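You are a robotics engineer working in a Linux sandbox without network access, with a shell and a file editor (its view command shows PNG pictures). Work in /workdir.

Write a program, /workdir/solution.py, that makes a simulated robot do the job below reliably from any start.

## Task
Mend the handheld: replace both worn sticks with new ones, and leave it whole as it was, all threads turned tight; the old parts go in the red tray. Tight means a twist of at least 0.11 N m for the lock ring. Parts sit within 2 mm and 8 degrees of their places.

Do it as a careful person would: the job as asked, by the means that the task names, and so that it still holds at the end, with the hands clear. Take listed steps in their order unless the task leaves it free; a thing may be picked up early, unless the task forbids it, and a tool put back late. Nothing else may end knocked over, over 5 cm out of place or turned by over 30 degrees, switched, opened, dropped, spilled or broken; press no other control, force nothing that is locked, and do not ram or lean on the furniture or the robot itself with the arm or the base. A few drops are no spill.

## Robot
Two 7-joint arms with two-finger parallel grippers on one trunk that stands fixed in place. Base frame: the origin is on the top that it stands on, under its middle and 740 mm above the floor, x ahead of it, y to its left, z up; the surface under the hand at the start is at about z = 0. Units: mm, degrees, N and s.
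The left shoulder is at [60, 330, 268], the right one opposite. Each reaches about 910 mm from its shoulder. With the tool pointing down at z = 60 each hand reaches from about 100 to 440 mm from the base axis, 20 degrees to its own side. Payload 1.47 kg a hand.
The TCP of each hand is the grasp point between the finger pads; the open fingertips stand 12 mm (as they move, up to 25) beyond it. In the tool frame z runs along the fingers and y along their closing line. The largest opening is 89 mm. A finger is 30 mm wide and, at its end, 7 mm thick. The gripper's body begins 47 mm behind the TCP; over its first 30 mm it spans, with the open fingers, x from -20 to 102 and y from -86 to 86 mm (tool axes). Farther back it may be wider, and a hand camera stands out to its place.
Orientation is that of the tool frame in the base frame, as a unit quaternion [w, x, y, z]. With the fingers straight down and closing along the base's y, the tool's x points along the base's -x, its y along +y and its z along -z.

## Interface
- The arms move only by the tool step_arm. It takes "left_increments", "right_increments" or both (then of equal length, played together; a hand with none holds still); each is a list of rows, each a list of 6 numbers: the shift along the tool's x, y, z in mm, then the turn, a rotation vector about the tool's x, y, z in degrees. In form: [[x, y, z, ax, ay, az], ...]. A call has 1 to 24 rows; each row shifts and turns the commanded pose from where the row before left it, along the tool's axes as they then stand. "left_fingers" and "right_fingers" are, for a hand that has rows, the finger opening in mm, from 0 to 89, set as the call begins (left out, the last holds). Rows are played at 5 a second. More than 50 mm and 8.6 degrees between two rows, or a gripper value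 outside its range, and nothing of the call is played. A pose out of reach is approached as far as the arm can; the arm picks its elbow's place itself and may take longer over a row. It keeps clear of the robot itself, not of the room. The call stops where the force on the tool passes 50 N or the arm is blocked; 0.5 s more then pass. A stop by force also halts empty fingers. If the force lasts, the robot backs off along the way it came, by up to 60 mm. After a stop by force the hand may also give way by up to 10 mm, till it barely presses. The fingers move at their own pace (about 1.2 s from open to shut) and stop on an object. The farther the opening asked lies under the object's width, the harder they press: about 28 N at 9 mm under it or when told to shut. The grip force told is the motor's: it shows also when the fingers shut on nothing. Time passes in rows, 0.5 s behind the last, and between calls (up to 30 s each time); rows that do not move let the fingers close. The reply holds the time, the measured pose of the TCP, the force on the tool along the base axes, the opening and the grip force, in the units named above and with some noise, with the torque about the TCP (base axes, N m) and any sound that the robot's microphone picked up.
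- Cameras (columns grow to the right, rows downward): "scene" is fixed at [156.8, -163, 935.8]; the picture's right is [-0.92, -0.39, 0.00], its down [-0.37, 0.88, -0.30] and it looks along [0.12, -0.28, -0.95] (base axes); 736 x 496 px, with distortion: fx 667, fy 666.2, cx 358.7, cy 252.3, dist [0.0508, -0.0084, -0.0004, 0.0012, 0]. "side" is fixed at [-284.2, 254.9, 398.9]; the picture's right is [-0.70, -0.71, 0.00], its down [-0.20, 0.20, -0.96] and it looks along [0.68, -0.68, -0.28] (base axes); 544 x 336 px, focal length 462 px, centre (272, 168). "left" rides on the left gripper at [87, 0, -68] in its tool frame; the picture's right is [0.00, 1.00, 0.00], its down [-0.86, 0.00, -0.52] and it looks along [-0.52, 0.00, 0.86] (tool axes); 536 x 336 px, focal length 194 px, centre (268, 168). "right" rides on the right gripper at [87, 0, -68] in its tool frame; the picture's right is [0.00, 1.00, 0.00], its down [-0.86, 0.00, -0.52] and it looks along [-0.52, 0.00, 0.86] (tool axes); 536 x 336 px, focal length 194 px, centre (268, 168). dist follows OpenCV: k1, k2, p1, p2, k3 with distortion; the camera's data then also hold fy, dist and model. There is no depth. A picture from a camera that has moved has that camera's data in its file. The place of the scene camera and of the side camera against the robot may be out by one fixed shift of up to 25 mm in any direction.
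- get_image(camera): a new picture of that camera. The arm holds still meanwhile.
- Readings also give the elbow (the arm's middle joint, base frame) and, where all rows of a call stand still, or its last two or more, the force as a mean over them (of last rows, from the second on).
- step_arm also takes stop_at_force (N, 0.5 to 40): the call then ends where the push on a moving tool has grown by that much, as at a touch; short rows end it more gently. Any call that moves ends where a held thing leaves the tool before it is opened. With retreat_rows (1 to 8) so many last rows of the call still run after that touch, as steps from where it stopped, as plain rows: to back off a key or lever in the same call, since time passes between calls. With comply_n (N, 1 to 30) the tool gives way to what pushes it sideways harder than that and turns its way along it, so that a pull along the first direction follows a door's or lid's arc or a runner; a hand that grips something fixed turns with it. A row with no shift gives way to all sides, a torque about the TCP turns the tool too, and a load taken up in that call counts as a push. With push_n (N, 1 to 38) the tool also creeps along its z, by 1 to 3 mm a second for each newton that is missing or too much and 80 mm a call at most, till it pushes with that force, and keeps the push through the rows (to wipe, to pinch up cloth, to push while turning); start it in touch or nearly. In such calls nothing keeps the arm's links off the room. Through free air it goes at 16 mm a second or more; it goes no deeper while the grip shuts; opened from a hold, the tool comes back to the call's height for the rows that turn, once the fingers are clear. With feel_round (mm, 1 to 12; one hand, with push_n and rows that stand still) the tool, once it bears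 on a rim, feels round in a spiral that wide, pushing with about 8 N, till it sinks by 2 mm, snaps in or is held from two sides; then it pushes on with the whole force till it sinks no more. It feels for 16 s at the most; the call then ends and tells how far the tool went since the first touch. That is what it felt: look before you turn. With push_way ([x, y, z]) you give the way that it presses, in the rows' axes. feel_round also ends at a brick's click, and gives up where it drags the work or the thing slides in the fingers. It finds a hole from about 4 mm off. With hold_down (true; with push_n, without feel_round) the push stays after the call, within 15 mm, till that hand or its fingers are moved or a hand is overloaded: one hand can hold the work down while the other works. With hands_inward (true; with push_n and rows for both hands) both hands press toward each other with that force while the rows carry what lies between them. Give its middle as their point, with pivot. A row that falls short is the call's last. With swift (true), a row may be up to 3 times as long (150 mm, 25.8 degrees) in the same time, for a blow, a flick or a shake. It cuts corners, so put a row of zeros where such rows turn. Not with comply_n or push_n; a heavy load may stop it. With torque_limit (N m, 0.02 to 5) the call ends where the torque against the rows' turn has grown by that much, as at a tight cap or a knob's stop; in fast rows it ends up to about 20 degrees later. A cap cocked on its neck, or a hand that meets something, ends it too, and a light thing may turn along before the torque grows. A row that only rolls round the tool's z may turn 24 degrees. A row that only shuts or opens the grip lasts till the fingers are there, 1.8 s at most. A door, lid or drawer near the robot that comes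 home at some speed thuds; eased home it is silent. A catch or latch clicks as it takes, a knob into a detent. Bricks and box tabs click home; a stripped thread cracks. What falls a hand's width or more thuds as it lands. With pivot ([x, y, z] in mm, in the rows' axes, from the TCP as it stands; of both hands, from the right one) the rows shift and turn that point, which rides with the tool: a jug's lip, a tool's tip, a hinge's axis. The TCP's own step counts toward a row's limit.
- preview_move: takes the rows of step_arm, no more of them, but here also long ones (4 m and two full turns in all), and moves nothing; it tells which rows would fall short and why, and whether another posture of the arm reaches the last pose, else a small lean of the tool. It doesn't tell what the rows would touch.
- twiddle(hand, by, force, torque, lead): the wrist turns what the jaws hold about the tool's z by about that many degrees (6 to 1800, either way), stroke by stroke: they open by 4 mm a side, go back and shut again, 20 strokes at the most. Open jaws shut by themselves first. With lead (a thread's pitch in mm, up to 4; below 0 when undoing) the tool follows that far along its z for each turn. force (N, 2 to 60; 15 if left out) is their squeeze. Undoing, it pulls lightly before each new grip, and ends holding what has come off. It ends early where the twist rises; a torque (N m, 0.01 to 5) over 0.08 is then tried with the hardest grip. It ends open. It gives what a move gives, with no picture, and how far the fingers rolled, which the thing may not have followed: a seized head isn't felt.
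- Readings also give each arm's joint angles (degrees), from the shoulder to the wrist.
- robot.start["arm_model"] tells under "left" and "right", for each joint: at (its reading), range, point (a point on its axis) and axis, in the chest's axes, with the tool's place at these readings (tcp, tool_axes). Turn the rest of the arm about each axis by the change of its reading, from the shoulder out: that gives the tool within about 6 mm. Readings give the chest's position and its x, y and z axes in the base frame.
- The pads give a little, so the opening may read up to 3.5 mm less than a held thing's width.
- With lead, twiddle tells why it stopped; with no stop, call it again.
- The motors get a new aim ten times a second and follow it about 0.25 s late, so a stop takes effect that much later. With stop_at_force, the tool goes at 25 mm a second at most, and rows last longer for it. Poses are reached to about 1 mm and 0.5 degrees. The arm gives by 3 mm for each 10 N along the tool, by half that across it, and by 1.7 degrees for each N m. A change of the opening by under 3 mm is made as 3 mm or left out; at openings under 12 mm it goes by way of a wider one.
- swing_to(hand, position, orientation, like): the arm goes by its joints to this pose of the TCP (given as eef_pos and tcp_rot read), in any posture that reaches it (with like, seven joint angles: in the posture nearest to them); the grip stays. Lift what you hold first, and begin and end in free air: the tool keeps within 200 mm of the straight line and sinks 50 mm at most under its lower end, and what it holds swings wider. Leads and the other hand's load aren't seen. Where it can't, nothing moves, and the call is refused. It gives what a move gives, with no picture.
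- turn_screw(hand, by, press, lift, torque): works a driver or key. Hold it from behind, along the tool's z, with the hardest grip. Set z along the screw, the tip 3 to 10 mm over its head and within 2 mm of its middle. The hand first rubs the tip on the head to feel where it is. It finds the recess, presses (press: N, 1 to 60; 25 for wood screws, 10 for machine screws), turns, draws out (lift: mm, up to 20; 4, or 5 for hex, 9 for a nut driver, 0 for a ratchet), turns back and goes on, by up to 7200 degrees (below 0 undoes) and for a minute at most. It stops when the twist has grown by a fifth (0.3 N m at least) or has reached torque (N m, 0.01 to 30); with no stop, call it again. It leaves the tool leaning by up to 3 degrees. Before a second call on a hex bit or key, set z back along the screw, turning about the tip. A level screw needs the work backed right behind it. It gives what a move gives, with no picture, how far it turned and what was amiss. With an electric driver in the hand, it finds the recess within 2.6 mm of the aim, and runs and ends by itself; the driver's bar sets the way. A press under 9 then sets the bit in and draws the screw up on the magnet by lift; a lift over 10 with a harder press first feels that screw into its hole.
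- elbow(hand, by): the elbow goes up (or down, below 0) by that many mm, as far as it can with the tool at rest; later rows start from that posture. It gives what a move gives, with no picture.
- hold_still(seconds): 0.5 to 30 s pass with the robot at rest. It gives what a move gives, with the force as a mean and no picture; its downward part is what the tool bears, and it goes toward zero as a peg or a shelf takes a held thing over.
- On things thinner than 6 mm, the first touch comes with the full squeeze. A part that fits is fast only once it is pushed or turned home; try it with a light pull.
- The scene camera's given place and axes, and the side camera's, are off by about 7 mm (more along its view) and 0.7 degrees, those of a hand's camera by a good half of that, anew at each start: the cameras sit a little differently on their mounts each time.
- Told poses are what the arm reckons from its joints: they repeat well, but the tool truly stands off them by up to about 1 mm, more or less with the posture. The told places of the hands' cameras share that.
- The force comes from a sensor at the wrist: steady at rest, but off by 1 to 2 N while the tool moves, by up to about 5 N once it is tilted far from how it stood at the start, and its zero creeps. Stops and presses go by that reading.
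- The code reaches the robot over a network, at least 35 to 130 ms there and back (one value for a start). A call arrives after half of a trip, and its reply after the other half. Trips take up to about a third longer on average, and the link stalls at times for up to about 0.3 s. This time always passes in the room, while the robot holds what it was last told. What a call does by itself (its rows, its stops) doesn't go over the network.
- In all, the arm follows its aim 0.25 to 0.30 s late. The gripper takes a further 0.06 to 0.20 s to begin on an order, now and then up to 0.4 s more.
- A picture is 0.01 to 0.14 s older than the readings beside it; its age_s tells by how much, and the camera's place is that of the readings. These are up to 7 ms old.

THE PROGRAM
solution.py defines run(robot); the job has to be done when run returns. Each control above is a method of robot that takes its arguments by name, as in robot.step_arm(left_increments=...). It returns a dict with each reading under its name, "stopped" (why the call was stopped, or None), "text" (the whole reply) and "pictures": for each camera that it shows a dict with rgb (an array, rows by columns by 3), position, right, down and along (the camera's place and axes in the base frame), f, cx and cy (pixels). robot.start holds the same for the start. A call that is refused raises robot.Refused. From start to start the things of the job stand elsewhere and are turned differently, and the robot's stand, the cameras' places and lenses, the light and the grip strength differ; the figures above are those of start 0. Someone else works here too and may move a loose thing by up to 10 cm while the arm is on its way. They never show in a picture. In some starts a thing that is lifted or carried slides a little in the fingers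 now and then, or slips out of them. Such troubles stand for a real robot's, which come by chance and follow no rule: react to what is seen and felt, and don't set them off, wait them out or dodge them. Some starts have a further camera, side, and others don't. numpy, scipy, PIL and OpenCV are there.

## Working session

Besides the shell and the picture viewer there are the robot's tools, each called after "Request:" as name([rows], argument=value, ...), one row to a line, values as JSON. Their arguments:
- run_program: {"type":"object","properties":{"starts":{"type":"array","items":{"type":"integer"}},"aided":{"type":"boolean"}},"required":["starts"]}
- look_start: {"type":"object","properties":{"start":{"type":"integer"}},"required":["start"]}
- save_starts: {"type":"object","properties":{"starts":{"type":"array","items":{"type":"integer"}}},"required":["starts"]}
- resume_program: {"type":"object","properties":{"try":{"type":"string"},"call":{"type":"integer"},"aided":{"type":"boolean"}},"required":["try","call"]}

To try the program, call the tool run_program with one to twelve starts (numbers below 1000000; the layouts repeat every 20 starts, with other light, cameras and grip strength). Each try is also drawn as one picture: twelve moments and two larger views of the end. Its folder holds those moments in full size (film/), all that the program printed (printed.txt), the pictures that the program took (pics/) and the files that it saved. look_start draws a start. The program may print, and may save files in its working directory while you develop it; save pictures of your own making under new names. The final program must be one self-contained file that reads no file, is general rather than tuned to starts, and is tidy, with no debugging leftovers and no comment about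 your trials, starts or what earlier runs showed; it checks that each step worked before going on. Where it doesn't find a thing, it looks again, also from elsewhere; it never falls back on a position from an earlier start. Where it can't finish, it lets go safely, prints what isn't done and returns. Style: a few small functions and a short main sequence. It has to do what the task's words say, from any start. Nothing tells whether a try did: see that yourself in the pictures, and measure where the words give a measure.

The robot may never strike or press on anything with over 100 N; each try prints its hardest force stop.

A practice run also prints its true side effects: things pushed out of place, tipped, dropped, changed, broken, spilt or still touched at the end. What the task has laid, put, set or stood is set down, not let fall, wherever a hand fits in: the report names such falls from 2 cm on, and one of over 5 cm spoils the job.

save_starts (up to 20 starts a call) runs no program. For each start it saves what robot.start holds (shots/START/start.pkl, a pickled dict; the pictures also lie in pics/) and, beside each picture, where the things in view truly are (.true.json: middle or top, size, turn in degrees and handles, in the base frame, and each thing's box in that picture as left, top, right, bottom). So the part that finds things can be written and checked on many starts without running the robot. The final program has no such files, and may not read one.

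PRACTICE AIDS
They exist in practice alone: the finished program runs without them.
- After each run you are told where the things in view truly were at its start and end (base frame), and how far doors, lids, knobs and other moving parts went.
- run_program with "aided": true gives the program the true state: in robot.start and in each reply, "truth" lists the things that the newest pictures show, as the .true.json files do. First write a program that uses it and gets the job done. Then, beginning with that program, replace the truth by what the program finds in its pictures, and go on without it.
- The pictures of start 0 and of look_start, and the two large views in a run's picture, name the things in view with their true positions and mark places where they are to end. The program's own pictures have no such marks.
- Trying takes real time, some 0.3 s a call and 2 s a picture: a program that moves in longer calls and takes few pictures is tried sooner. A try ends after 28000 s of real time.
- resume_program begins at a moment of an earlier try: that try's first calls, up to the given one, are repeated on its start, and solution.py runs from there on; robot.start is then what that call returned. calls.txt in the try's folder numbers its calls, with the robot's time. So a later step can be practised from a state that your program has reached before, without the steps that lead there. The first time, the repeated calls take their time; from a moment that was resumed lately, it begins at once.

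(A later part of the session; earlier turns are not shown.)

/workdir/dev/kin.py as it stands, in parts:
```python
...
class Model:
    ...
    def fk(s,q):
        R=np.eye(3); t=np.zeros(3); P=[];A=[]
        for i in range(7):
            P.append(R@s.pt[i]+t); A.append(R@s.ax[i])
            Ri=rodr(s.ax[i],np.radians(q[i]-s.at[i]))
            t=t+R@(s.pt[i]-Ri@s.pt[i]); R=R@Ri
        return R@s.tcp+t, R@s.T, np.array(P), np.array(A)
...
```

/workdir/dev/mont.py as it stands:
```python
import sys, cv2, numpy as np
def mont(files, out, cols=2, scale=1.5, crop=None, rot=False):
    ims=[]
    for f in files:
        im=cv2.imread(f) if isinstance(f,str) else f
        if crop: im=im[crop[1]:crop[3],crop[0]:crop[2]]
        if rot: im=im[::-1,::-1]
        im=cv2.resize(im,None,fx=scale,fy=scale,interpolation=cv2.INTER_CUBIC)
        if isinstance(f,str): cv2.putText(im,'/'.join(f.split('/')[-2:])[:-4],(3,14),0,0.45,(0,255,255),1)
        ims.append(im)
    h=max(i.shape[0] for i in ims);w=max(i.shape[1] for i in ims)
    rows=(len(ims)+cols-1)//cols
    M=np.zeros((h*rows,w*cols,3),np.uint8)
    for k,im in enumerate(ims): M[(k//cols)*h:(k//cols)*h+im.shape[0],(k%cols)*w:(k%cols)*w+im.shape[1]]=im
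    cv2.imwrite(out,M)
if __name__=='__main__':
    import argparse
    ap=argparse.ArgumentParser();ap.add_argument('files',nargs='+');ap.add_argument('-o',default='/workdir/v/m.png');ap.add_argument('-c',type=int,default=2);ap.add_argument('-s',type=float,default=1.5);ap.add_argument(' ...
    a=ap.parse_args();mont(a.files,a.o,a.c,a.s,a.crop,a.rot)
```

Request:
run_program(starts=[11,13,0], aided=true)

```text
start 11: the program ran to its end; ended at 24 s after 28 calls; force stops 1, the hardest at 86 N; side effects: none; picture: runs/004_start11/film.png
truly, at the start (base frame, mm): new stick middle [295.0, -164.0, 22.0], turned -86.0 degrees; new stick middle [299.0, -218.0, 22.0], turned -86.0 degrees; lock ring middle [192.0, -221.0, 33.0], turned -90.0 degrees; lock ring middle [192.0, -389.0, 33.0], turned -90.0 degrees; worn stick middle [190.0, -221.0, 32.0], turned -90.0 degrees; worn stick middle [190.0, -389.0, 32.0], turned -90.0 degrees; red tray top [301.0, -410.0, 4.0], turned -90.0 degrees; leaflet middle [464.0, -340.0, 133.0], turned -88.0 degrees; wiring chart middle [536.0, 135.0, 133.0], turned -90.0 degrees; drift logger middle [388.0, 52.0, 33.0], turned -90.0 degrees; stick jig middle [388.0, 218.0, 45.0], turned -90.0 degrees; blue plug middle [270.0, -55.0, 6.0], turned -180.0 degrees; red plug middle [227.0, -55.0, 6.0], turned -180.0 degrees; green tray middle [299.0, -191.0, 6.0], turned -86.0 degrees; red tray middle [301.0, -410.0, 9.0], turned -90.0 degrees; yellow plug middle [184.0, -55.0, 6.0], turned -180.0 degrees
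truly, at the end (base frame, mm): new stick middle [295.0, -164.0, 22.0], turned -86.0 degrees; new stick middle [299.0, -218.0, 22.0], turned -86.0 degrees; lock ring middle [192.0, -221.0, 33.0], turned -90.0 degrees; lock ring middle [192.0, -389.0, 33.0], turned -90.0 degrees; worn stick middle [190.0, -221.0, 32.0], turned -90.0 degrees; worn stick middle [190.0, -389.0, 32.0], turned -90.0 degrees; red tray top [301.0, -410.0, 4.0], turned -90.0 degrees; handheld middle [180.0, -305.0, 20.0], turned -90.0 degrees; red tray middle [301.0, -410.0, 9.0], turned -90.0 degrees; green tray middle [299.0, -191.0, 6.0], turned -86.0 degrees; leaflet middle [464.0, -340.0, 133.0], turned -88.0 degrees; stick jig middle [388.0, 218.0, 45.0], turned -90.0 degrees; yellow plug middle [184.0, -55.0, 6.0], turned -180.0 degrees; red plug middle [227.0, -55.0, 6.0], turned -180.0 degrees; green plug middle [141.0, -55.0, 6.0], turned -180.0 degrees; wiring chart middle [536.0, 135.0, 133.0], turned -90.0 degrees
=[  24.9 -114.   -64.3  181.4  -63.   113.5   18.7] stop=stopped in row 2 (right hand): the arm was blocked (forearm on something outside); the commanded pose is now the measured one
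pre            t=19.9 p=[ 194.8 -381.6   90.5] e=[-172.66    0.37    0.44] f=[ 0.2  0.1 -0.1] tq=[-10.  30. -10.] w=59.5 gf=0.1 j=[  25.1 -114.4  -64.1  181.5  -62.9  113.9   19.4] stop=stopped in row 2 (right hand): the arm was blocked; the commanded pose is now the measured one
pre            t=21.0 p=[ 194.2 -381.3   89.9] e=[-173.12    0.59    0.19] f=[-0.6 -0.1  0. ] tq=[ 30. -80. -10.] w=59.5 gf=0.1 j=[  25.2 -114.5  -64.   181.7  -62.9  114.2   20.2] stop=stopped in row 2 (right hand): the arm was blocked (forearm on something outside); the commanded pose is now the measured one
low            t=21.9 p=[ 193.5 -382.5   90.1] e=[-173.46    0.57   -0.15] f=[ 0.1 -0.3 -0.1] tq=[50. 20.  0.] w=59.5 gf=0.1 j=[  25.4 -114.9  -63.8  181.7  -63.   114.6   20.6] stop=stopped in row 2 (right hand): the arm was blocked (forearm on something outside); the commanded pose is now the measured one
right hand out of reach, approached as far as the arm can: row 1 (row 1: joint 2, 4 at its end (1 is at the shoulder); short by 32.0 mm and 0.0 degrees) | right joints allow a turn about the tool's z of: [90.0, -40.0] | the right forearm leant on something, up to 36 N | hardest press of base, trunk or arm so far: 62 N | stops so far: 9, the hardest at 86 N | stopped in row 2 (right hand): the arm was blocked (forearm on something outside); the commanded pose is now the measured one
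1 right hand would fall short: row 11, 12, 13, 14, 15, 16, 17, 18, 19, 20, 21, 22, 23, 24 (row 11: the arm would meet the robot's body; short by 1.0 mm and 11.0 degrees; no clear posture reaches the last pose from here; it does with the tool turned by [-9.0, 12.0, 0.0] degrees about the base axes)
-1 right hand would fall short: row 5, 6, 7, 8, 9, 10, 11, 12, 13, 14, 15, 16, 17, 18, 19, 20, 21, 22, 23, 24 (row 5: the arm would meet the robot's body; short by 1.0 mm and 7.0 degrees; no clear posture reaches the last pose from here; it does with the tool turned by [-5.0, 14.0, 0.0] degrees about the base axes)
back           t=24.1 p=[ 193.6 -380.6   89.6] e=[-173.92    0.55   -0.49] f=[-0.3 -0.1  0. ] tq=[ 20. -30. -10.] w=59.5 gf=0.1 j=[  25.8 -115.   -63.7  182.1  -63.   114.8   21.8] stop=stopped in row 2 (right hand): the arm was blocked (forearm on something outside); the commanded pose is now the measured one

start 13: the program ran to its end; ended at 26 s after 28 calls; force stops 13, the hardest at 81 N; side effects: none; picture: runs/004_start13/film.png
truly, at the start (base frame, mm): new stick middle [305.0, -76.0, 22.0], turned -93.0 degrees; new stick middle [302.0, -130.0, 22.0], turned -93.0 degrees; lock ring middle [192.0, -121.0, 33.0], turned -90.0 degrees; lock ring middle [192.0, -289.0, 33.0], turned -90.0 degrees; worn stick middle [190.0, -121.0, 32.0], turned -90.0 degrees; worn stick middle [190.0, -289.0, 32.0], turned -90.0 degrees; red tray top [289.0, -251.0, 4.0], turned -80.0 degrees; leaflet middle [475.0, -247.0, 133.0], turned -86.0 degrees; drift logger middle [388.0, 152.0, 33.0], turned -90.0 degrees; red tray middle [289.0, -251.0, 9.0], turned -80.0 degrees; wiring chart middle [536.0, 235.0, 133.0], turned -90.0 degrees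; green tray middle [305.0, -103.0, 6.0], turned -93.0 degrees; blue plug middle [270.0, 45.0, 6.0], turned -180.0 degrees; red plug middle [227.0, 45.0, 6.0], turned -180.0 degrees; handheld middle [180.0, -205.0, 20.0], turned -90.0 degrees; yellow plug middle [184.0, 45.0, 6.0], turned -180.0 degrees
truly, at the end (base frame, mm): new stick middle [278.0, -79.0, 22.0], turned -96.0 degrees; new stick middle [275.0, -134.0, 22.0], turned -84.0 degrees; lock ring middle [192.0, -121.0, 33.0], turned -90.0 degrees; lock ring middle [192.0, -289.0, 33.0], turned -90.0 degrees; worn stick middle [190.0, -121.0, 32.0], turned -90.0 degrees; worn stick middle [190.0, -289.0, 32.0], turned -90.0 degrees; red tray top [279.0, -254.0, 4.0], turned -90.0 degrees; green tray middle [278.0, -107.0, 6.0], turned -88.0 degrees; handheld middle [180.0, -205.0, 20.0], turned -90.0 degrees; red tray middle [279.0, -254.0, 9.0], turned -90.0 degrees; leaflet middle [344.0, -197.0, 50.0], turned -89.0 degrees; red plug middle [227.0, 45.0, 6.0], turned -180.0 degrees; blue plug middle [270.0, 45.0, 6.0], turned -180.0 degrees; yellow plug middle [184.0, 45.0, 6.0], turned -180.0 degrees; green plug middle [141.0, 45.0, 6.0], turned -180.0 degrees; stick jig middle [388.0, 318.0, 45.0], turned -90.0 degrees
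 of the arm reaches the last pose)
-1 every row is in reach
back           t=18.0 p=[ 309.3 -234.8  248.6] e=[-97.88 -28.38  -7.28] f=[0.1 1.9 6.3] tq=[ -20. -110.   30.] w=90.0 gf=2.0 j=[ -16.8  -41.6   35.7  141.6 -168.2  -48.1  107. ] stop=stopped in row 3 (right hand): the force on the tool passed its limit at 66 N (the readings are from after the stop); the commanded pose is now the measured one
pre            t=19.1 p=[ 301.9 -215.2  248.8] e=[-97.16 -26.74  -5.54] f=[-0.3  1.6  2.6] tq=[-100.  -20.   30.] w=88.8 gf=0.1 j=[ -20.2  -42.9   38.9  140.3 -162.8  -50.9  104. ] stop=stopped in row 3 (right hand): the force on the tool passed its limit at 59 N (the readings are from after the stop); the commanded pose is now the measured one
pre            t=20.6 p=[ 294.3 -201.5  251.3] e=[-113.27  -24.59   -7.76] f=[0.4 1.1 6.6] tq=[-180.  -50.   30.] w=90.0 gf=1.9 j=[ -29.9  -47.9   45.3  138.1 -155.5  -56.7  113.3] stop=stopped in row 4 (right hand): the force on the tool passed its limit at 71 N (the readings are from after the stop); the commanded pose is now the measured one
pre            t=21.7 p=[ 286.2 -195.3  249.8] e=[-119.94  -23.37   -8.64] f=[-0.2  0.7  5.2] tq=[-160.  -30.  -20.] w=89.6 gf=1.3 j=[ -32.4  -50.5   47.5  137.7 -153.3  -59.4  118.4] stop=stopped in row 3 (right hand): the force on the tool passed its limit at 50 N (the readings are from after the stop); the commanded pose is now the measured one
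low            t=22.7 p=[ 277.8 -185.4  247.3] e=[-120.27  -26.     -7.49] f=[-1.2 -0.8  6.9] tq=[-100.  -90.  -20.] w=89.6 gf=1.9 j=[ -29.5  -54.2   46.6  139.9 -150.9  -58.8  119.3] stop=stopped in row 3 (right hand): the force on the tool passed its limit at 67 N (the readings are from after the stop); the commanded pose is now the measured one
right joints allow a turn about the tool's z of: [80.0, -320.0] | stops so far: 12, the hardest at 81 N | stopped in row 3 (right hand): the force on the tool passed its limit at 67 N (the readings are from after the stop); the commanded pose is now the measured one
1 right hand would fall short: row 9, 10, 11, 12, 13, 14, 15, 16, 17, 18, 19, 20, 21, 22, 23, 24 (row 9: the arm would meet the robot's body; short by 0.0 mm and 8.0 degrees; another posture of the arm reaches the last pose)
-1 every row is in reach
back           t=25.9 p=[ 231.2 -119.1  130.5] e=[-90.08  -0.     0.32] f=[0.  0.3 0.2] tq=[-40.   0.   0.] w=88.8 gf=0.0 j=[ -43.7  -24.4   79.1  137.9 -148.4  -51.4  103.6] stop=None

start 0: the program ran to its end; ended at 32 s after 28 calls; force stops 0; side effects: none; picture: runs/004_start0/film.png
truly, at the start (base frame, mm): new stick middle [344.0, -170.0, 22.0], turned -70.0 degrees; new stick middle [363.0, -220.0, 22.0], turned -70.0 degrees; lock ring middle [242.0, -221.0, 33.0], turned -90.0 degrees; lock ring middle [242.0, -389.0, 33.0], turned -90.0 degrees; worn stick middle [240.0, -221.0, 32.0], turned -90.0 degrees; worn stick middle [240.0, -389.0, 32.0], turned -90.0 degrees; red tray top [378.0, -414.0, 4.0], turned -91.0 degrees; drift logger middle [438.0, 52.0, 33.0], turned -90.0 degrees; blue plug middle [320.0, -54.0, 6.0], turned -180.0 degrees; wiring chart middle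 [586.0, 135.0, 133.0], turned -90.0 degrees; green tray middle [355.0, -194.0, 6.0], turned -70.0 degrees; red plug middle [277.0, -54.0, 6.0], turned -180.0 degrees; yellow plug middle [234.0, -54.0, 6.0], turned -180.0 degrees; stick jig middle [438.0, 218.0, 45.0], turned -90.0 degrees; handheld middle [230.0, -305.0, 20.0], turned -90.0 degrees; leaflet middle [568.0, -347.0, 133.0], turned -88.0 degrees
truly, at the end (base frame, mm): new stick middle [344.0, -170.0, 22.0], turned -70.0 degrees; new stick middle [363.0, -220.0, 22.0], turned -70.0 degrees; lock ring middle [242.0, -221.0, 33.0], turned -90.0 degrees; lock ring middle [242.0, -389.0, 33.0], turned -90.0 degrees; worn stick middle [240.0, -221.0, 32.0], turned -90.0 degrees; worn stick middle [240.0, -389.0, 32.0], turned -90.0 degrees; red tray top [378.0, -414.0, 4.0], turned -91.0 degrees; green tray middle [355.0, -194.0, 6.0], turned -70.0 degrees; handheld middle [230.0, -305.0, 20.0], turned -90.0 degrees; red plug middle [277.0, -54.0, 6.0], turned -180.0 degrees; blue plug middle [320.0, -54.0, 6.0], turned -180.0 degrees; yellow plug middle [234.0, -54.0, 6.0], turned -180.0 degrees; green plug middle [191.0, -54.0, 6.0], turned -180.0 degrees; red tray middle [378.0, -414.0, 9.0], turned -91.0 degrees; leaflet middle [568.0, -347.0, 133.0], turned -88.0 degrees; stick jig middle [438.0, 218.0, 45.0], turned -90.0 degrees
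[ 281.3 -388.9  130.2] e=[-90.08  -0.16   0.49] f=[0.  0.3 0.6] tq=[-50.   0.   0.] w=59.9 gf=0.1 j=[-106.5  -43.2   66.4  149.3 -133.8  -61.3   15.8] stop=None
pre            t=15.2 p=[ 281.9 -388.7  129.6] e=[-175.41    0.22   -0.35] f=[0.  0.4 0.2] tq=[-50.   0.  10.] w=59.9 gf=0.0 j=[-115.6  -63.8   67.4  152.1 -121.9  -76.5   86.2] stop=None
pre            t=16.2 p=[ 242.1 -389.1  100.7] e=[-174.84   -0.34    0.02] f=[0.  0.2 0.4] tq=[-30.  10.   0.] w=59.9 gf=0.2 j=[-114.4  -62.2   65.8  162.2 -120.7  -70.6   77.6] stop=None
low            t=17.2 p=[ 242.3 -388.8   54.2] e=[-174.84   -0.23    0.01] f=[-0.2  0.2  0.3] tq=[-20. -30.  10.] w=59.9 gf=0.1 j=[-117.6  -58.6   76.6  165.2 -111.1  -63.1   73.4] stop=None
right joints allow a turn about the tool's z of: [110.0, -320.0]
1 right hand would fall short: row 12, 13, 14, 15, 16, 17, 18, 19, 20, 21, 22, 23, 24 (row 12: joint 6, 7 at its end (1 is at the shoulder); short by 2.0 mm and 7.0 degrees; another posture of the arm reaches the last pose)
-1 every row is in reach
back           t=21.5 p=[ 282.6 -388.8  128.9] e=[-89.84   0.16   0.32] f=[-0.1  0.2  0.2] tq=[-30.   0.   0.] w=59.9 gf=0.2 j=[-104.4  -38.8   66.7  148.2 -137.2  -58.2   20.3] stop=None
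pre            t=23.1 p=[ 281.5 -220.2  129.6] e=[-90.     0.    -0.32] f=[ 0.  -0.3  0. ] tq=[40.  0.  0.] w=59.9 gf=0.0 j=[ -74.7  -57.8   70.4  147.8 -123.5  -72.3   47.1] stop=None
pre            t=25.9 p=[ 283.1 -221.4  129.5] e=[-175.41    0.11   -0.  ] f=[ 0.2 -0.1 -0.1] tq=[10. 30. 10.] w=59.9 gf=0.1 j=[ -77.9  -64.6   70.2  148.6 -119.8  -78.1  127.5] stop=None
pre            t=26.9 p=[ 242.3 -221.4   99.9] e=[-174.61    0.11   -0.01] f=[-0.2  0.3  0. ] tq=[-50. -40.  10.] w=59.9 gf=0.2 j=[ -69.8  -65.8   70.2  158.3 -117.1  -74.6  126. ] stop=None
low            t=27.9 p=[ 241.7 -220.7   55. ] e=[-174.61    0.     -0.  ] f=[0.6 0.7 0.5] tq=[-110.   90.   10.] w=59.9 gf=0.1 j=[ -72.1  -64.4   80.1  161.4 -107.8  -68.9  122.2] stop=None
right joints allow a turn about the tool's z of: [60.0, -360.0]
1 right hand would fall short: row 7, 8, 9, 10, 11, 12, 13, 14, 15, 16, 17, 18, 19, 20, 21, 22, 23, 24 (row 7: joint 6, 7 at its end (1 is at the shoulder); short by 1.0 mm and 10.0 degrees; another posture of the arm reaches the last pose)
-1 every row is in reach
back           t=32.1 p=[ 282.4 -220.9  128.9] e=[-90.16  -0.     0.16] f=[0.4 0.2 0.1] tq=[-30.  60.  10.] w=59.9 gf=0.0 j=[ -68.7  -41.4   71.   145.6 -133.7  -60.3   59.4] stop=None
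```

```bash
cd /workdir; for s in 11 13 0; do echo == $s; head -6 runs/004_start$s/printed.txt | cut -c1-420; done
```

```text
== 11
left           t=3.0 p=[329.4 249.9 340.5] e=[-0.11 -0.    0.11] f=[0.  0.1 0.2] tq=[-10. -10.   0.] w=88.8 gf=0.2 j=[  21.3  -38.6   -3.1  131.8   -2.1   86.7 -161.1] stop=None
flip           t=5.4 p=[ 618.6 -277.   379.6] e=[-51.72 -39.65 -12.76] f=[-4.9  0.9  1.9] tq=[-140.  -40.  110.] w=87.5 gf=0.0 j=[ 76.2 -19.6 -58.1 116.1 -52.2  46.6 -90.8] stop=stopped (right hand): the force on the tool passed its limit at 86 N (the readings are from after the stop); the commanded pose is now the measured one
stops so far: 1, the hardest at 86 N | stopped (right hand): the force on the tool passed its limit at 86 N (the readings are from after the stop); the commanded pose is now the measured one
y-90           t=8.7 p=[ 425.2 -286.6  277.2] e=[-73.42 -11.51 -10.6 ] f=[-0.1 -0.3  0.3] tq=[ 60. -10.  10.] w=83.5 gf=0.1 j=[ 60.9 -37.4 -36.9 136.6 -38.1  73.2 -67.6] stop=stopped in row 8 (right hand): the arm was blocked (forearm on something outside); the commanded pose is now the measured one
pre            t=10.6 p=[ 410.6 -293.9  265.6] e=[-74.45 -10.42 -10.09] f=[0.  0.1 0.2] tq=[-10.   0. -10.] w=59.5 gf=0.1 j=[ 56.3 -38.9 -34.4 140.1 -36.5  72.1 -68.1] stop=stopped in row 3 (right hand): the arm was blocked (forearm on something outside); the commanded pose is now the measured one
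pre            t=13.9 p=[ 231.9 -388.6  129.6] e=[-174.96   -0.34    0.13] f=[-0.2 -0.4  0.1] tq=[ 80. -20.   0.] w=59.5 gf=0.2 j=[  7.2 -70.  -30.7 176.3 -29.9  72.9   0.2] stop=None
== 13
left           t=3.0 p=[330.2 248.9 340.1] e=[-0.11  0.11  0.  ] f=[0.  0.1 0.1] tq=[-20. -10.   0.] w=88.8 gf=0.0 j=[  27.5  -38.7   -7.3  131.8   -4.6   86.8 -158. ] stop=None
flip           t=7.3 p=[ 441.9 -221.   243.6] e=[-54.6  -36.37  -1.51] f=[ 1.8 -0.6  3.2] tq=[ 130.   40. -110.] w=88.8 gf=0.2 j=[ -59.5  -41.5   54.4  135.2 -127.5  -41.9   20.8] stop=stopped (right hand): the force on the tool passed its limit at 60 N (the readings are from after the stop); the commanded pose is now the measured one
stops so far: 1, the hardest at 60 N | stopped (right hand): the force on the tool passed its limit at 60 N (the readings are from after the stop); the commanded pose is now the measured one
y-90           t=9.0 p=[ 394.3 -236.6  241.4] e=[-68.66 -24.44  -2.75] f=[1.8 0.3 4.7] tq=[120. -20. -60.] w=89.6 gf=1.1 j=[ -66.2  -46.    55.1  133.3 -132.2  -57.5   35.1] stop=stopped in row 5 (right hand): the force on the tool passed its limit at 76 N (the readings are from after the stop); the commanded pose is now the measured one
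pre            t=10.6 p=[ 375.1 -236.4  244.3] e=[-72.67 -23.36  -2.17] f=[ 0.9 -1.   3. ] tq=[  90.  -30. -120.] w=88.8 gf=0.0 j=[ -51.3  -36.8   49.3  133.  -146.2  -52.1   53.4] stop=stopped in row 3 (right hand): the force on the tool passed its limit at 81 N (the readings are from after the stop); the commanded pose is now the measured one
pre            t=12.8 p=[ 355.8 -234.   245.8] e=[-91.99 -22.44  -5.02] f=[1.3 0.8 4.9] tq=[-30. -10. -10.] w=89.6 gf=1.4 j=[ -26.5  -27.1   41.3  131.7 -170.2  -48.7  100.7] stop=stopped in row 5 (right hand): the force on the tool passed its limit at 64 N (the readings are from after the stop); the commanded pose is now the measured one
== 0
left           t=3.2 p=[331.3 249.7 339.3] e=[ 0.11  0.   -0.  ] f=[-0.1  0.   0.1] tq=[  0. -10.   0.] w=88.7 gf=0.0 j=[  30.8  -38.9   -9.6  131.7   -6.    86.8 -156.4] stop=None
flip           t=7.8 p=[ 300.4 -279.7  230.3] e=[ 0.34 -0.11  0.11] f=[0.3 0.3 0. ] tq=[-30.  50.   0.] w=88.7 gf=0.1 j=[ -68.2  -35.1   54.8  133.7 -150.1  -70.9  -29.9] stop=None

y-90           t=10.9 p=[ 300.2 -280.   179.2] e=[-90.16   0.32  -0.32] f=[-0.2 -0.1 -0.1] tq=[ 10. -30.  10.] w=88.7 gf=0.0 j=[ -87.8  -58.    62.9  143.2 -130.1  -78.8   35.4] stop=None
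pre            t=12.4 p=[ 281.3 -388.9  130.2] e=[-90.08  -0.16   0.49] f=[0.  0.3 0.6] tq=[-50.   0.   0.] w=59.9 gf=0.1 j=[-106.5  -43.2   66.4  149.3 -133.8  -61.3   15.8] stop=None
pre            t=15.2 p=[ 281.9 -388.7  129.6] e=[-175.41    0.22   -0.35] f=[0.  0.4 0.2] tq=[-50.   0.  10.] w=59.9 gf=0.0 j=[-115.6  -63.8   67.4  152.1 -121.9  -76.5   86.2] stop=None
```

View /workdir/runs/004_start13/film.png

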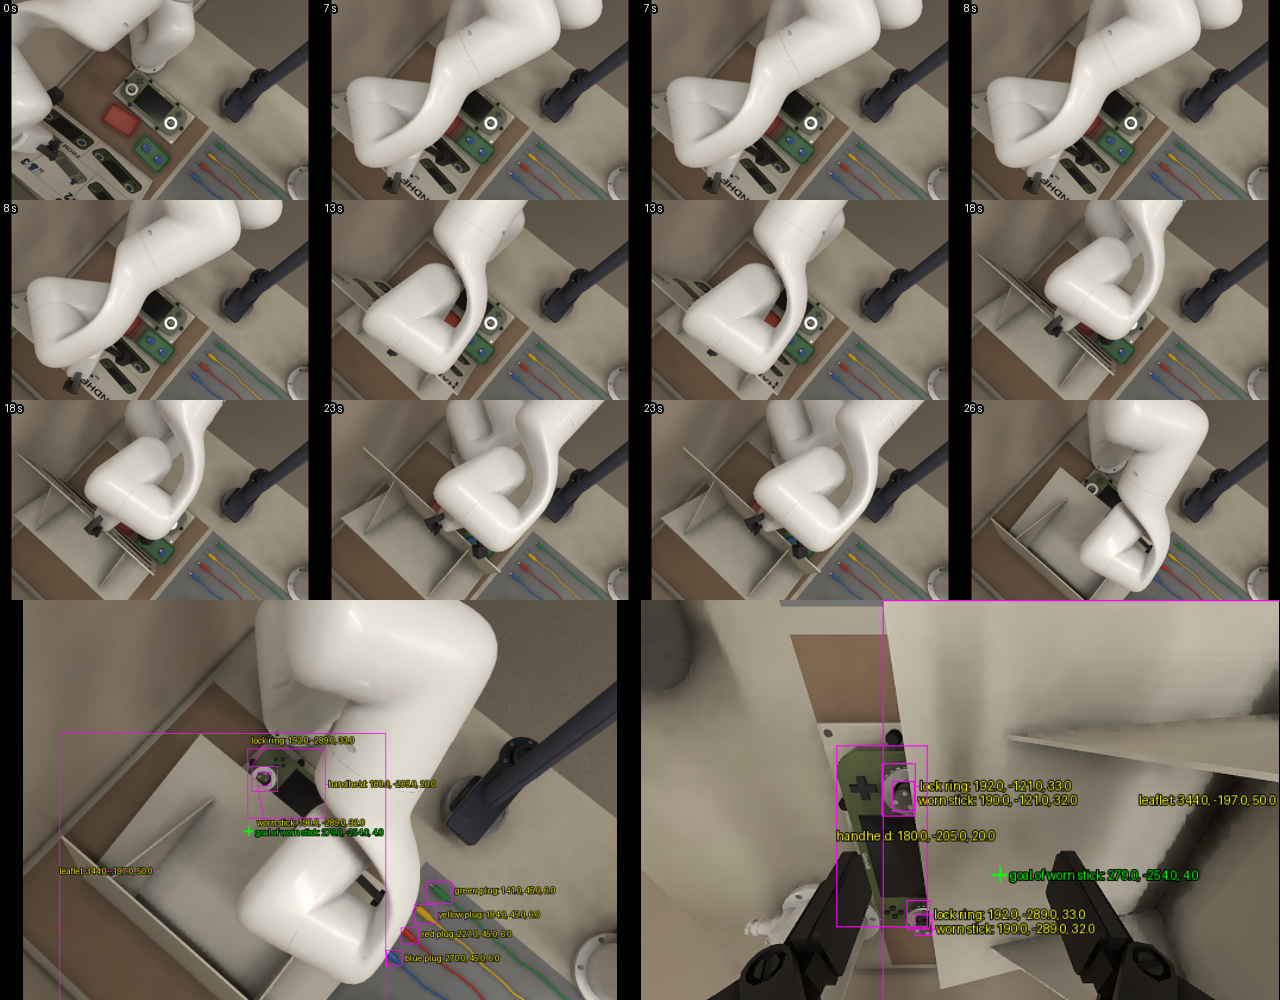

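```bash
cd /workdir; cat > dev/ortho.py <<'EOF'
import numpy as np, cv2, pickle, sys
def project(pic, P):
    d = np.asarray(P, float) - pic['position']
    z = d @ pic['along']; x = d @ pic['right'] / z; y = d @ pic['down'] / z
    if pic.get('dist') is not None:
        k1,k2,p1,p2,k3 = pic['dist']; r2=x*x+y*y; g=1+k1*r2+k2*r2**2+k3*r2**3
        x,y = x*g+2*p1*x*y+p2*(r2+2*x*x), y*g+p1*(r2+2*y*y)+2*p2*x*y
    u = pic['cx'] + pic['f']*x; v = pic['cy'] + pic.get('fy',pic['f'])*y
    return np.stack([np.where(z>1,u,-1e4), v], -1)
def ortho(pic, x0, x1, y0, y1, z, res=1.0):
    xs = np.arange(x1, x0, -res); ys = np.arange(y1, y0, -res)
    X, Y = np.meshgrid(xs, ys, indexing='ij')
    uv = project(pic, np.stack([X, Y, np.full_like(X, z)], -1)).astype(np.float32) - 0.5
    return cv2.remap(np.ascontiguousarray(pic['rgb'][..., ::-1]), uv[..., 0], uv[..., 1], cv2.INTER_CUBIC)
if __name__=='__main__':
    sys.path.insert(0,'dev'); from mont import mont
    ims=[]
    for s,c in [(1,'right'),(0,'right'),(13,'right'),(11,'scene'),(13,'scene'),(8,'scene')]:
        pic=pickle.load(open(f'shots/{s}/start.pkl','rb'))['pictures'][c]
        im=ortho(pic,-100,800,-700,100,0,1.6)
        for x in range(-100,800,100):
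            r=int((800-x)/1.6); cv2.line(im,(0,r),(1000,r),(255,255,0),1); cv2.putText(im,str(x),(0,r-2),0,.4,(0,0,255))
        for y in range(-700,100,100):
            r=int((100-y)/1.6); cv2.line(im,(r,0),(r,1000),(255,255,0),1); cv2.putText(im,str(y),(r+2,10),0,.4,(0,0,255))
        ims.append(im)
    mont(ims,'v/a.png',3,1)
EOF
python3 dev/ortho.py
```

```text
(no output)
```

View /workdir/v/a.png

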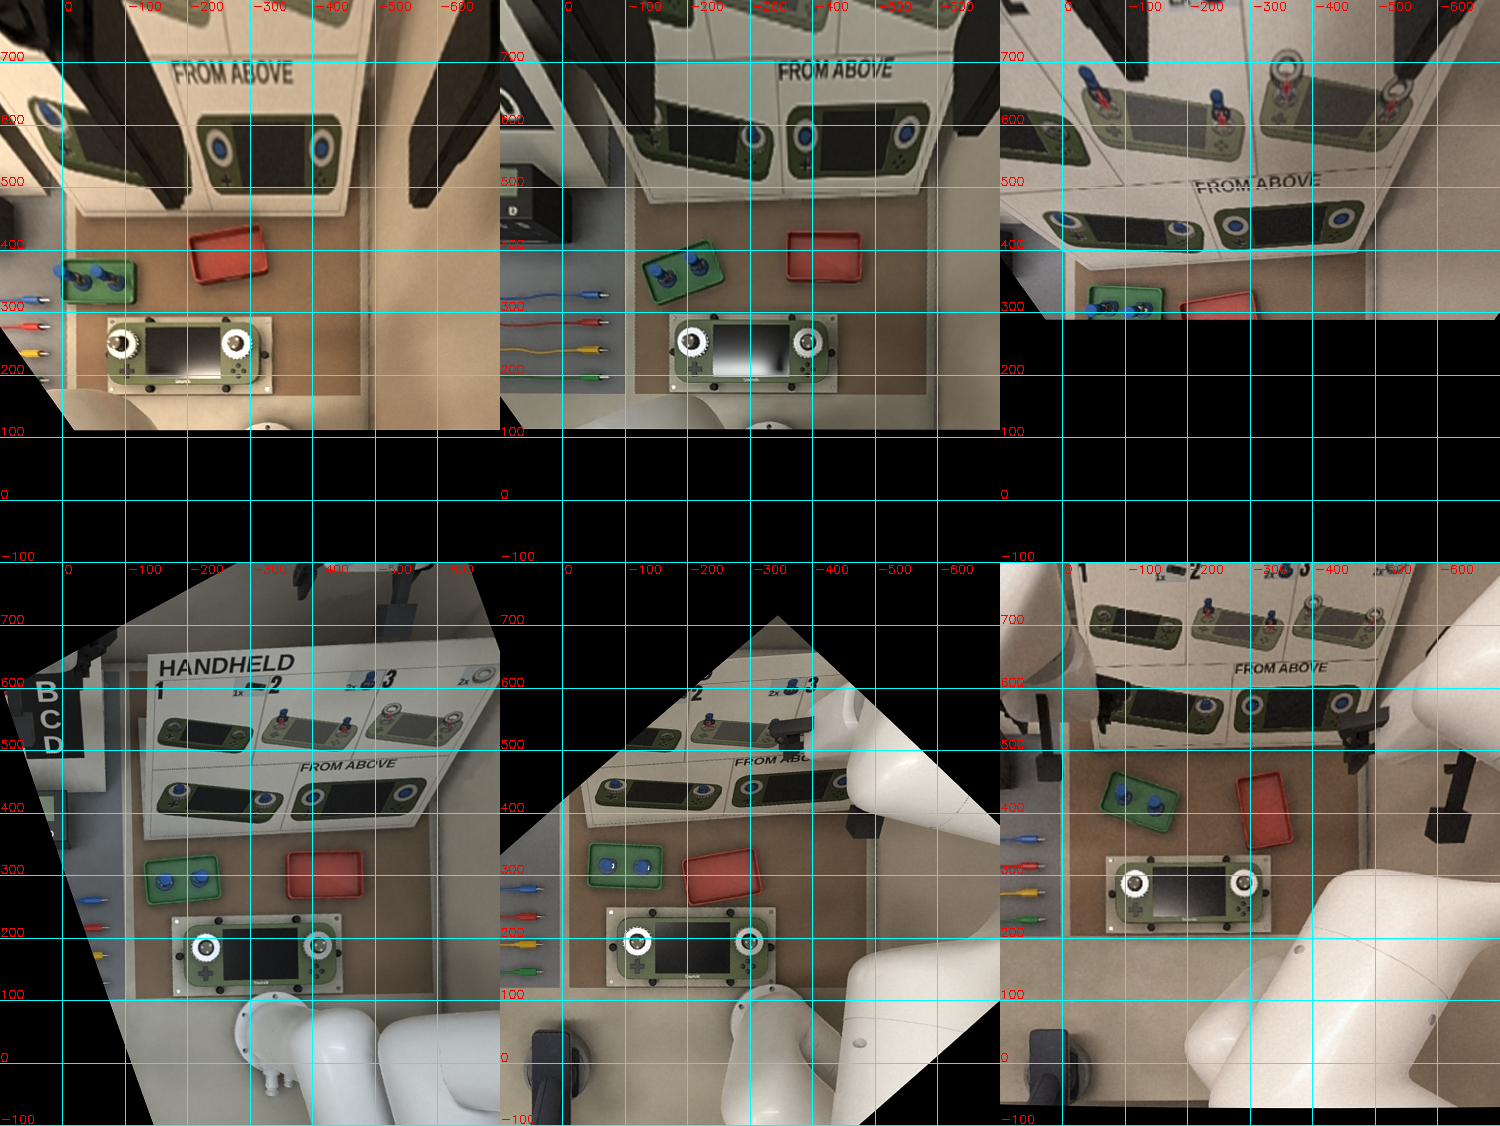

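Request:
save_starts(starts=[20,21,22,23,24,25,26,27,28,29,30,31,32,33,34,35,36,37,38,39])

```text
shots/20: start.pkl, pics/000_scene.true.json, pics/000_right.true.json, pics/000_left.true.json, pics/000_side.true.json
shots/21: start.pkl, pics/000_scene.true.json, pics/000_right.true.json, pics/000_left.true.json, pics/000_side.true.json
shots/22: start.pkl, pics/000_scene.true.json, pics/000_right.true.json, pics/000_left.true.json, pics/000_side.true.json
shots/23: start.pkl, pics/000_scene.true.json, pics/000_right.true.json, pics/000_left.true.json, pics/000_side.true.json
shots/24: start.pkl, pics/000_scene.true.json, pics/000_right.true.json, pics/000_left.true.json, pics/000_side.true.json
shots/25: start.pkl, pics/000_scene.true.json, pics/000_right.true.json, pics/000_left.true.json, pics/000_side.true.json
shots/26: start.pkl, pics/000_scene.true.json, pics/000_right.true.json, pics/000_left.true.json, pics/000_side.true.json
shots/27: start.pkl, pics/000_scene.true.json, pics/000_right.true.json, pics/000_left.true.json, pics/000_side.true.json
shots/28: start.pkl, pics/000_scene.true.json, pics/000_right.true.json, pics/000_left.true.json, pics/000_side.true.json
shots/29: start.pkl, pics/000_scene.true.json, pics/000_right.true.json, pics/000_left.true.json, pics/000_side.true.json
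shots/30: start.pkl, pics/000_scene.true.json, pics/000_right.true.json, pics/000_left.true.json, pics/000_side.true.json
shots/31: start.pkl, pics/000_scene.true.json, pics/000_right.true.json, pics/000_left.true.json, pics/000_side.true.json
shots/32: start.pkl, pics/000_scene.true.json, pics/000_right.true.json, pics/000_left.true.json, pics/000_side.true.json
shots/33: start.pkl, pics/000_scene.true.json, pics/000_right.true.json, pics/000_left.true.json, pics/000_side.true.json
shots/34: start.pkl, pics/000_scene.true.json, pics/000_right.true.json, pics/000_left.true.json, pics/000_side.true.json
shots/35: start.pkl, pics/000_scene.true.json, pics/000_right.true.json, pics/000_left.true.json, pics/000_side.true.json
shots/36: start.pkl, pics/000_scene.true.json, pics/000_right.true.json, pics/000_left.true.json, pics/000_side.true.json
shots/37: start.pkl, pics/000_scene.true.json, pics/000_right.true.json, pics/000_left.true.json, pics/000_side.true.json
shots/38: start.pkl, pics/000_scene.true.json, pics/000_right.true.json, pics/000_left.true.json, pics/000_side.true.json
shots/39: start.pkl, pics/000_scene.true.json, pics/000_right.true.json, pics/000_left.true.json, pics/000_side.true.json
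```

```bash
cd /workdir; python3 -c "
import pickle,numpy as np,json,glob
for s in range(20):
  for k in (s,s+20):
    d=pickle.load(open(f'shots/{k}/start.pkl','rb'))
    seen={}
    for f in glob.glob(f'shots/{k}/pics/*.true.json'):
        for t in json.load(open(f))['things']:
            if t['name'] in('green tray',): seen[(t['name'],tuple(t.get('centre',t.get('top'))))]=t
    print(k,d['right_eef_pos'],d['right_joint angles'],d['left_eef_pos'],d['left_joint angles'][6],list(d['pictures'])[3:],[x[1] for x in seen])
"
```

```text
0 [271.1, -376.1, 345.6] [-61.2, -60.4, 23.9, 136.1, 21.1, 101.2, 135.6] [460.4, -49.6, 227.2] -136.1 ['side'] [(355.0, -194.0, 6.0)]
20 [389.2, -464.2, 328.7] [-58.1, -28.0, 27.9, 123.4, 12.8, 82.0, 145.1] [453.0, -89.7, 247.9] -131.9 ['side'] [(355.0, -194.0, 6.0)]
1 [258.2, -384.3, 277.8] [-54.0, -64.0, 22.9, 149.9, 20.5, 92.0, 137.2] [390.4, -30.9, 311.7] -132.2 ['side'] [(348.0, -60.0, 6.0)]
21 [329.3, -367.5, 314.7] [-65.9, -55.8, 35.0, 135.5, 28.4, 94.2, 137.9] [454.1, -87.7, 263.5] -132.2 ['side'] [(348.0, -60.0, 6.0)]
2 [253.2, -387.2, 248.1] [-53.8, -66.1, 24.3, 155.4, 22.1, 88.8, 136.0] [386.1, -65.1, 349.6] -128.9 ['side'] [(362.0, -107.0, 6.0)]
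22 [258.9, -383.5, 322.2] [-54.3, -60.9, 20.5, 141.8, 17.9, 97.2, 138.2] [455.6, -80.4, 247.3] -132.8 ['side'] [(362.0, -107.0, 6.0)]
3 [376.9, -473.2, 332.2] [-61.1, -29.8, 27.9, 123.9, 13.6, 83.1, 142.0] [493.7, -9.0, 247.9] -138.9 ['side'] [(438.0, -264.0, 6.0)]
23 [449.6, -486.8, 309.4] [-69.0, -16.0, 41.3, 115.6, 10.8, 76.8, 148.7] [386.4, -61.6, 287.6] -129.6 ['side'] [(438.0, -264.0, 6.0)]
4 [312.4, -341.8, 254.0] [-66.6, -68.2, 40.8, 146.7, 37.5, 94.3, 134.5] [386.2, -65.3, 336.9] -128.7 ['side'] [(381.0, -140.0, 6.0)]
24 [313.6, -383.8, 331.2] [-62.0, -53.4, 29.3, 134.5, 23.2, 94.7, 138.6] [462.9, 0.1, 291.3] -139.4 ['side'] [(381.0, -140.0, 6.0)]
5 [384.2, -436.1, 290.0] [-59.0, -32.9, 32.3, 131.7, 17.3, 77.6, 145.1] [384.2, -73.2, 329.2] -128.5 ['side'] [(399.0, -126.0, 6.0)]
25 [360.1, -443.8, 249.5] [-65.6, -38.9, 36.5, 140.4, 22.8, 73.9, 137.7] [462.2, -24.0, 326.2] -137.0 ['side'] [(399.0, -126.0, 6.0)]
6 [261.0, -382.3, 344.7] [-61.5, -61.3, 22.6, 137.0, 20.0, 101.5, 133.8] [456.0, -78.1, 286.0] -133.2 ['side'] [(436.0, -129.0, 6.0)]
26 [301.1, -351.6, 318.8] [-67.7, -64.1, 33.1, 137.5, 30.0, 100.9, 134.4] [386.0, -65.8, 352.0] -129.0 ['side'] [(436.0, -129.0, 6.0)]
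7 [250.6, -389.3, 265.1] [-53.1, -65.1, 21.9, 152.8, 19.8, 90.6, 136.6] [390.1, -31.8, 302.3] -132.2 ['side'] [(413.0, -195.0, 6.0)]
27 [347.5, -429.8, 357.7] [-54.3, -37.7, 23.5, 125.4, 14.2, 89.8, 144.6] [492.8, -4.7, 287.9] -138.9 ['side'] [(413.0, -195.0, 6.0)]
8 [361.4, -400.6, 356.5] [-51.7, -37.5, 25.9, 124.7, 15.4, 89.9, 149.4] [461.0, -42.7, 227.2] -135.2 ['side'] [(428.0, -128.0, 6.0)]
28 [274.3, -372.7, 341.5] [-59.3, -59.9, 24.2, 136.6, 21.1, 100.2, 137.3] [459.3, -55.5, 226.8] -133.2 ['side'] [(428.0, -128.0, 6.0)]
9 [386.4, -441.0, 357.2] [-61.9, -31.5, 31.2, 119.7, 15.7, 88.0, 145.0] [462.7, -4.5, 319.1] -138.4 ['side'] [(396.0, -169.0, 6.0)]
29 [396.0, -446.3, 356.3] [-62.4, -29.1, 32.2, 118.2, 15.0, 87.2, 145.6] [462.7, -1.0, 352.4] -138.8 ['side'] [(396.0, -169.0, 6.0)]
10 [389.7, -438.7, 334.1] [-56.2, -30.2, 28.7, 123.6, 14.1, 83.6, 147.5] [461.8, -23.4, 330.3] -137.2 ['side'] [(385.0, -188.0, 6.0)]
30 [417.4, -486.2, 257.7] [-69.7, -22.1, 40.5, 128.3, 15.1, 69.6, 143.3] [384.7, -73.6, 334.3] -128.3 ['side'] [(385.0, -188.0, 6.0)]
11 [549.7, -330.0, 334.2] [104.4, -30.1, -84.0, 95.5, -30.0, 88.2, -157.5] [462.7, -8.0, 334.0] -138.7 ['side'] [(299.0, -191.0, 6.0)]
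31 [433.6, -329.6, 282.4] [51.1, -28.8, -42.0, 127.4, -19.4, 75.6, -162.2] [455.4, -82.2, 282.3] -132.7 ['side'] [(299.0, -191.0, 6.0)]
12 [289.6, -360.9, 259.9] [-50.8, -60.4, 28.8, 150.1, 24.8, 87.3, 143.1] [457.2, -71.8, 226.7] -132.7 ['side'] [(353.0, -100.0, 6.0)]
32 [272.1, -374.9, 296.3] [-58.6, -63.5, 26.3, 145.2, 23.5, 95.1, 136.1] [387.5, -57.9, 300.5] -129.9 ['side'] [(353.0, -100.0, 6.0)]
13 [433.6, -329.8, 271.1] [-42.3, -25.4, 36.0, 129.3, 15.4, 72.3, 166.2] [462.5, -15.1, 270.9] -138.8 ['side'] [(305.0, -103.0, 6.0)]
33 [433.6, -329.6, 226.1] [88.7, 69.8, -117.8, 130.2, 56.6, 96.5, 131.4] [457.0, -73.9, 227.1] -133.6 ['side'] [(305.0, -103.0, 6.0)]
14 [262.1, -381.3, 292.9] [-53.5, -62.5, 22.4, 146.9, 19.8, 93.5, 138.4] [459.2, -56.7, 258.3] -134.8 ['side'] [(393.0, -97.0, 6.0)]
34 [307.3, -392.9, 332.0] [-58.8, -52.0, 26.4, 135.2, 20.5, 93.5, 139.4] [386.8, -64.0, 298.6] -129.1 ['side'] [(393.0, -97.0, 6.0)]
15 [302.6, -350.3, 314.3] [-50.7, -56.0, 27.0, 139.4, 22.3, 93.3, 146.5] [463.3, -17.7, 342.6] -137.5 ['side'] [(346.0, -104.0, 6.0)]
35 [342.5, -379.9, 358.1] [-55.0, -44.3, 27.9, 127.0, 19.1, 93.5, 147.0] [457.6, -69.6, 227.0] -132.9 ['side'] [(346.0, -104.0, 6.0)]
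16 [402.7, -435.9, 356.8] [-61.7, -28.9, 33.2, 117.7, 15.3, 87.2, 147.4] [460.9, -34.0, 227.2] -136.3 ['side'] [(405.0, -145.0, 6.0)]
36 [383.8, -444.5, 357.3] [-58.8, -30.7, 28.7, 120.0, 14.1, 87.5, 145.7] [388.3, -49.9, 301.9] -130.5 ['side'] [(405.0, -145.0, 6.0)]
17 [333.1, -372.5, 262.1] [-62.5, -54.7, 37.8, 143.7, 30.1, 85.3, 138.8] [462.0, -25.5, 337.6] -137.0 ['side'] [(358.0, -105.0, 6.0)]
37 [284.7, -365.3, 269.8] [-53.1, -61.8, 27.9, 149.0, 24.8, 89.5, 141.0] [463.2, -16.3, 341.2] -138.0 ['side'] [(358.0, -105.0, 6.0)]
18 [292.9, -357.8, 292.1] [-64.5, -65.4, 32.9, 143.3, 29.7, 96.8, 134.4] [461.5, -34.9, 226.9] -136.4 ['side'] [(358.0, -215.0, 6.0)]
38 [352.6, -402.1, 356.9] [-53.8, -39.6, 26.2, 125.6, 16.4, 91.0, 147.2] [384.9, -75.3, 349.9] -127.7 ['side'] [(358.0, -215.0, 6.0)]
19 [288.0, -363.3, 327.9] [-55.6, -58.6, 25.7, 138.3, 21.9, 96.9, 141.3] [458.7, -61.0, 227.3] -134.4 ['side'] [(372.0, -187.0, 6.0)]
39 [264.5, -379.7, 350.5] [-63.0, -61.0, 23.3, 135.5, 20.8, 102.6, 133.6] [462.6, -7.7, 311.7] -138.3 ['side'] [(372.0, -187.0, 6.0)]
```

```bash
cd /workdir; cat > dev/k3.py <<'EOF'
import sys; sys.path.insert(0,'dev')
from kin import *
st=pickle.load(open('shots/11/start.pkl','rb'))
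M=Model(st,'right')
for q in [[60.9,-37.4,-36.9,136.6,-38.1,73.2,-67.6],[56.3,-38.9,-34.4,140.1,-36.5,72.1,-68.1],[7.2,-70.,-30.7,176.3,-29.9,72.9,0.2],[24.9,-114,-64.3,181.4,-63,113.5,18.7],[76.2,-19.6,-58.1,116.1,-52.2,46.6,-90.8],[104.4,-30.1,-84.0,95.5,-30.0,88.2,-157.5],[88.7, 69.8, -117.8, 130.2, 56.6, 96.5, 131.4],[51.1, -28.8, -42.0, 127.4, -19.4, 75.6, -162.2]]:
    x,T,P,A=M.fk(q); print(q,'\n  elbow',P[3],'ax',np.round(A[3]*100),'wrist',P[4],'ax',np.round(A[5]*100),'tcp',x)
EOF
python3 dev/k3.py; grep -o "stop=.*" runs/004_start11/printed.txt | head; ls runs/004_start11/film; python3 dev/mont.py runs/004_start0/sc0_lo.png runs/004_start0/sc1_lo.png runs/004_start0/sc0.png runs/004_start11/sc0_lo.png -s 1.2 -o v/a.png
```

```text
[60.9, -37.4, -36.9, 136.6, -38.1, 73.2, -67.6] 
  elbow [  17.3 -471.8  526.1] ax [-47.  81.  36.] wrist [ 318.2 -291.2  512.5] ax [-62.  74. -27.] tcp [ 425.4 -287.   277.6]
[56.3, -38.9, -34.4, 140.1, -36.5, 72.1, -68.1] 
  elbow [   1.4 -471.6  523.1] ax [-44.  82.  35.] wrist [ 306.3 -298.7  502. ] ax [-60.  76. -25.] tcp [ 410.3 -293.8  265.7]
[7.2, -70.0, -30.7, 176.3, -29.9, 72.9, 0.2] 
  elbow [-194.4 -389.2  410.5] ax [ 7. 87. 48.] wrist [ 155.  -396.3  375.7] ax [ -9. 100.   0.] tcp [ 231.8 -388.6  129.3]
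[24.9, -114, -64.3, 181.4, -63, 113.5, 18.7] 
  elbow [-171.2 -489.6  169.6] ax [-52.  24.  82.] wrist [ 129.3 -418.8  337. ] ax [-45.  89.   1.] tcp [ 195.4 -382.4   90. ]
[76.2, -19.6, -58.1, 116.1, -52.2, 46.6, -90.8] 
  elbow [  86.2 -410.8  553.2] ax [-32.  90.  28.] wrist [ 414.9 -288.4  537.4] ax [-47.  69. -56.] tcp [ 618.9 -277.   379.5]
[104.4, -30.1, -84.0, 95.5, -30.0, 88.2, -157.5] 
  elbow [ 146.  -454.8  524.1] ax [-32.  81.  50.] wrist [ 479.2 -359.7  580.8] ax [-38.  92.  -0.] tcp [ 549.8 -331.   334. ]
[88.7, 69.8, -117.8, 130.2, 56.6, 96.5, 131.4] 
  elbow [112.6 -64.7 392. ] ax [ 47.  29. -83.] wrist [ 383.6 -273.   472.5] ax [75. 66. -0.] tcp [ 433.5 -329.7  225.5]
[51.1, -28.8, -42.0, 127.4, -19.4, 75.6, -162.2] 
  elbow [  20.3 -435.4  543.4] ax [-21.  92.  32.] wrist [ 361.3 -352.8  529.4] ax [-31.  95.   0.] tcp [ 433.8 -329.4  282.7]
stop=None
stop=stopped (right hand): the force on the tool passed its limit at 86 N (the readings are from after the stop); the commanded pose is now the measured one
stop=stopped in row 8 (right hand): the arm was blocked (forearm on something outside); the commanded pose is now the measured one
stop=stopped in row 3 (right hand): the arm was blocked (forearm on something outside); the commanded pose is now the measured one
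stop=None
stop=None
stop=None
stop=stopped in row 2 (right hand): the arm was blocked (forearm on something outside); the commanded pose is now the measured one
stop=stopped in row 2 (right hand): the arm was blocked (forearm on something outside); the commanded pose is now the measured one
stop=stopped in row 2 (right hand): the arm was blocked; the commanded pose is now the measured one
00_0s.png
01_5s.png
02_5s.png
03_6s.png
04_6s.png
05_14s.png
06_14s.png
07_19s.png
08_19s.png
09_24s.png
10_24s.png
11_24s.png
```

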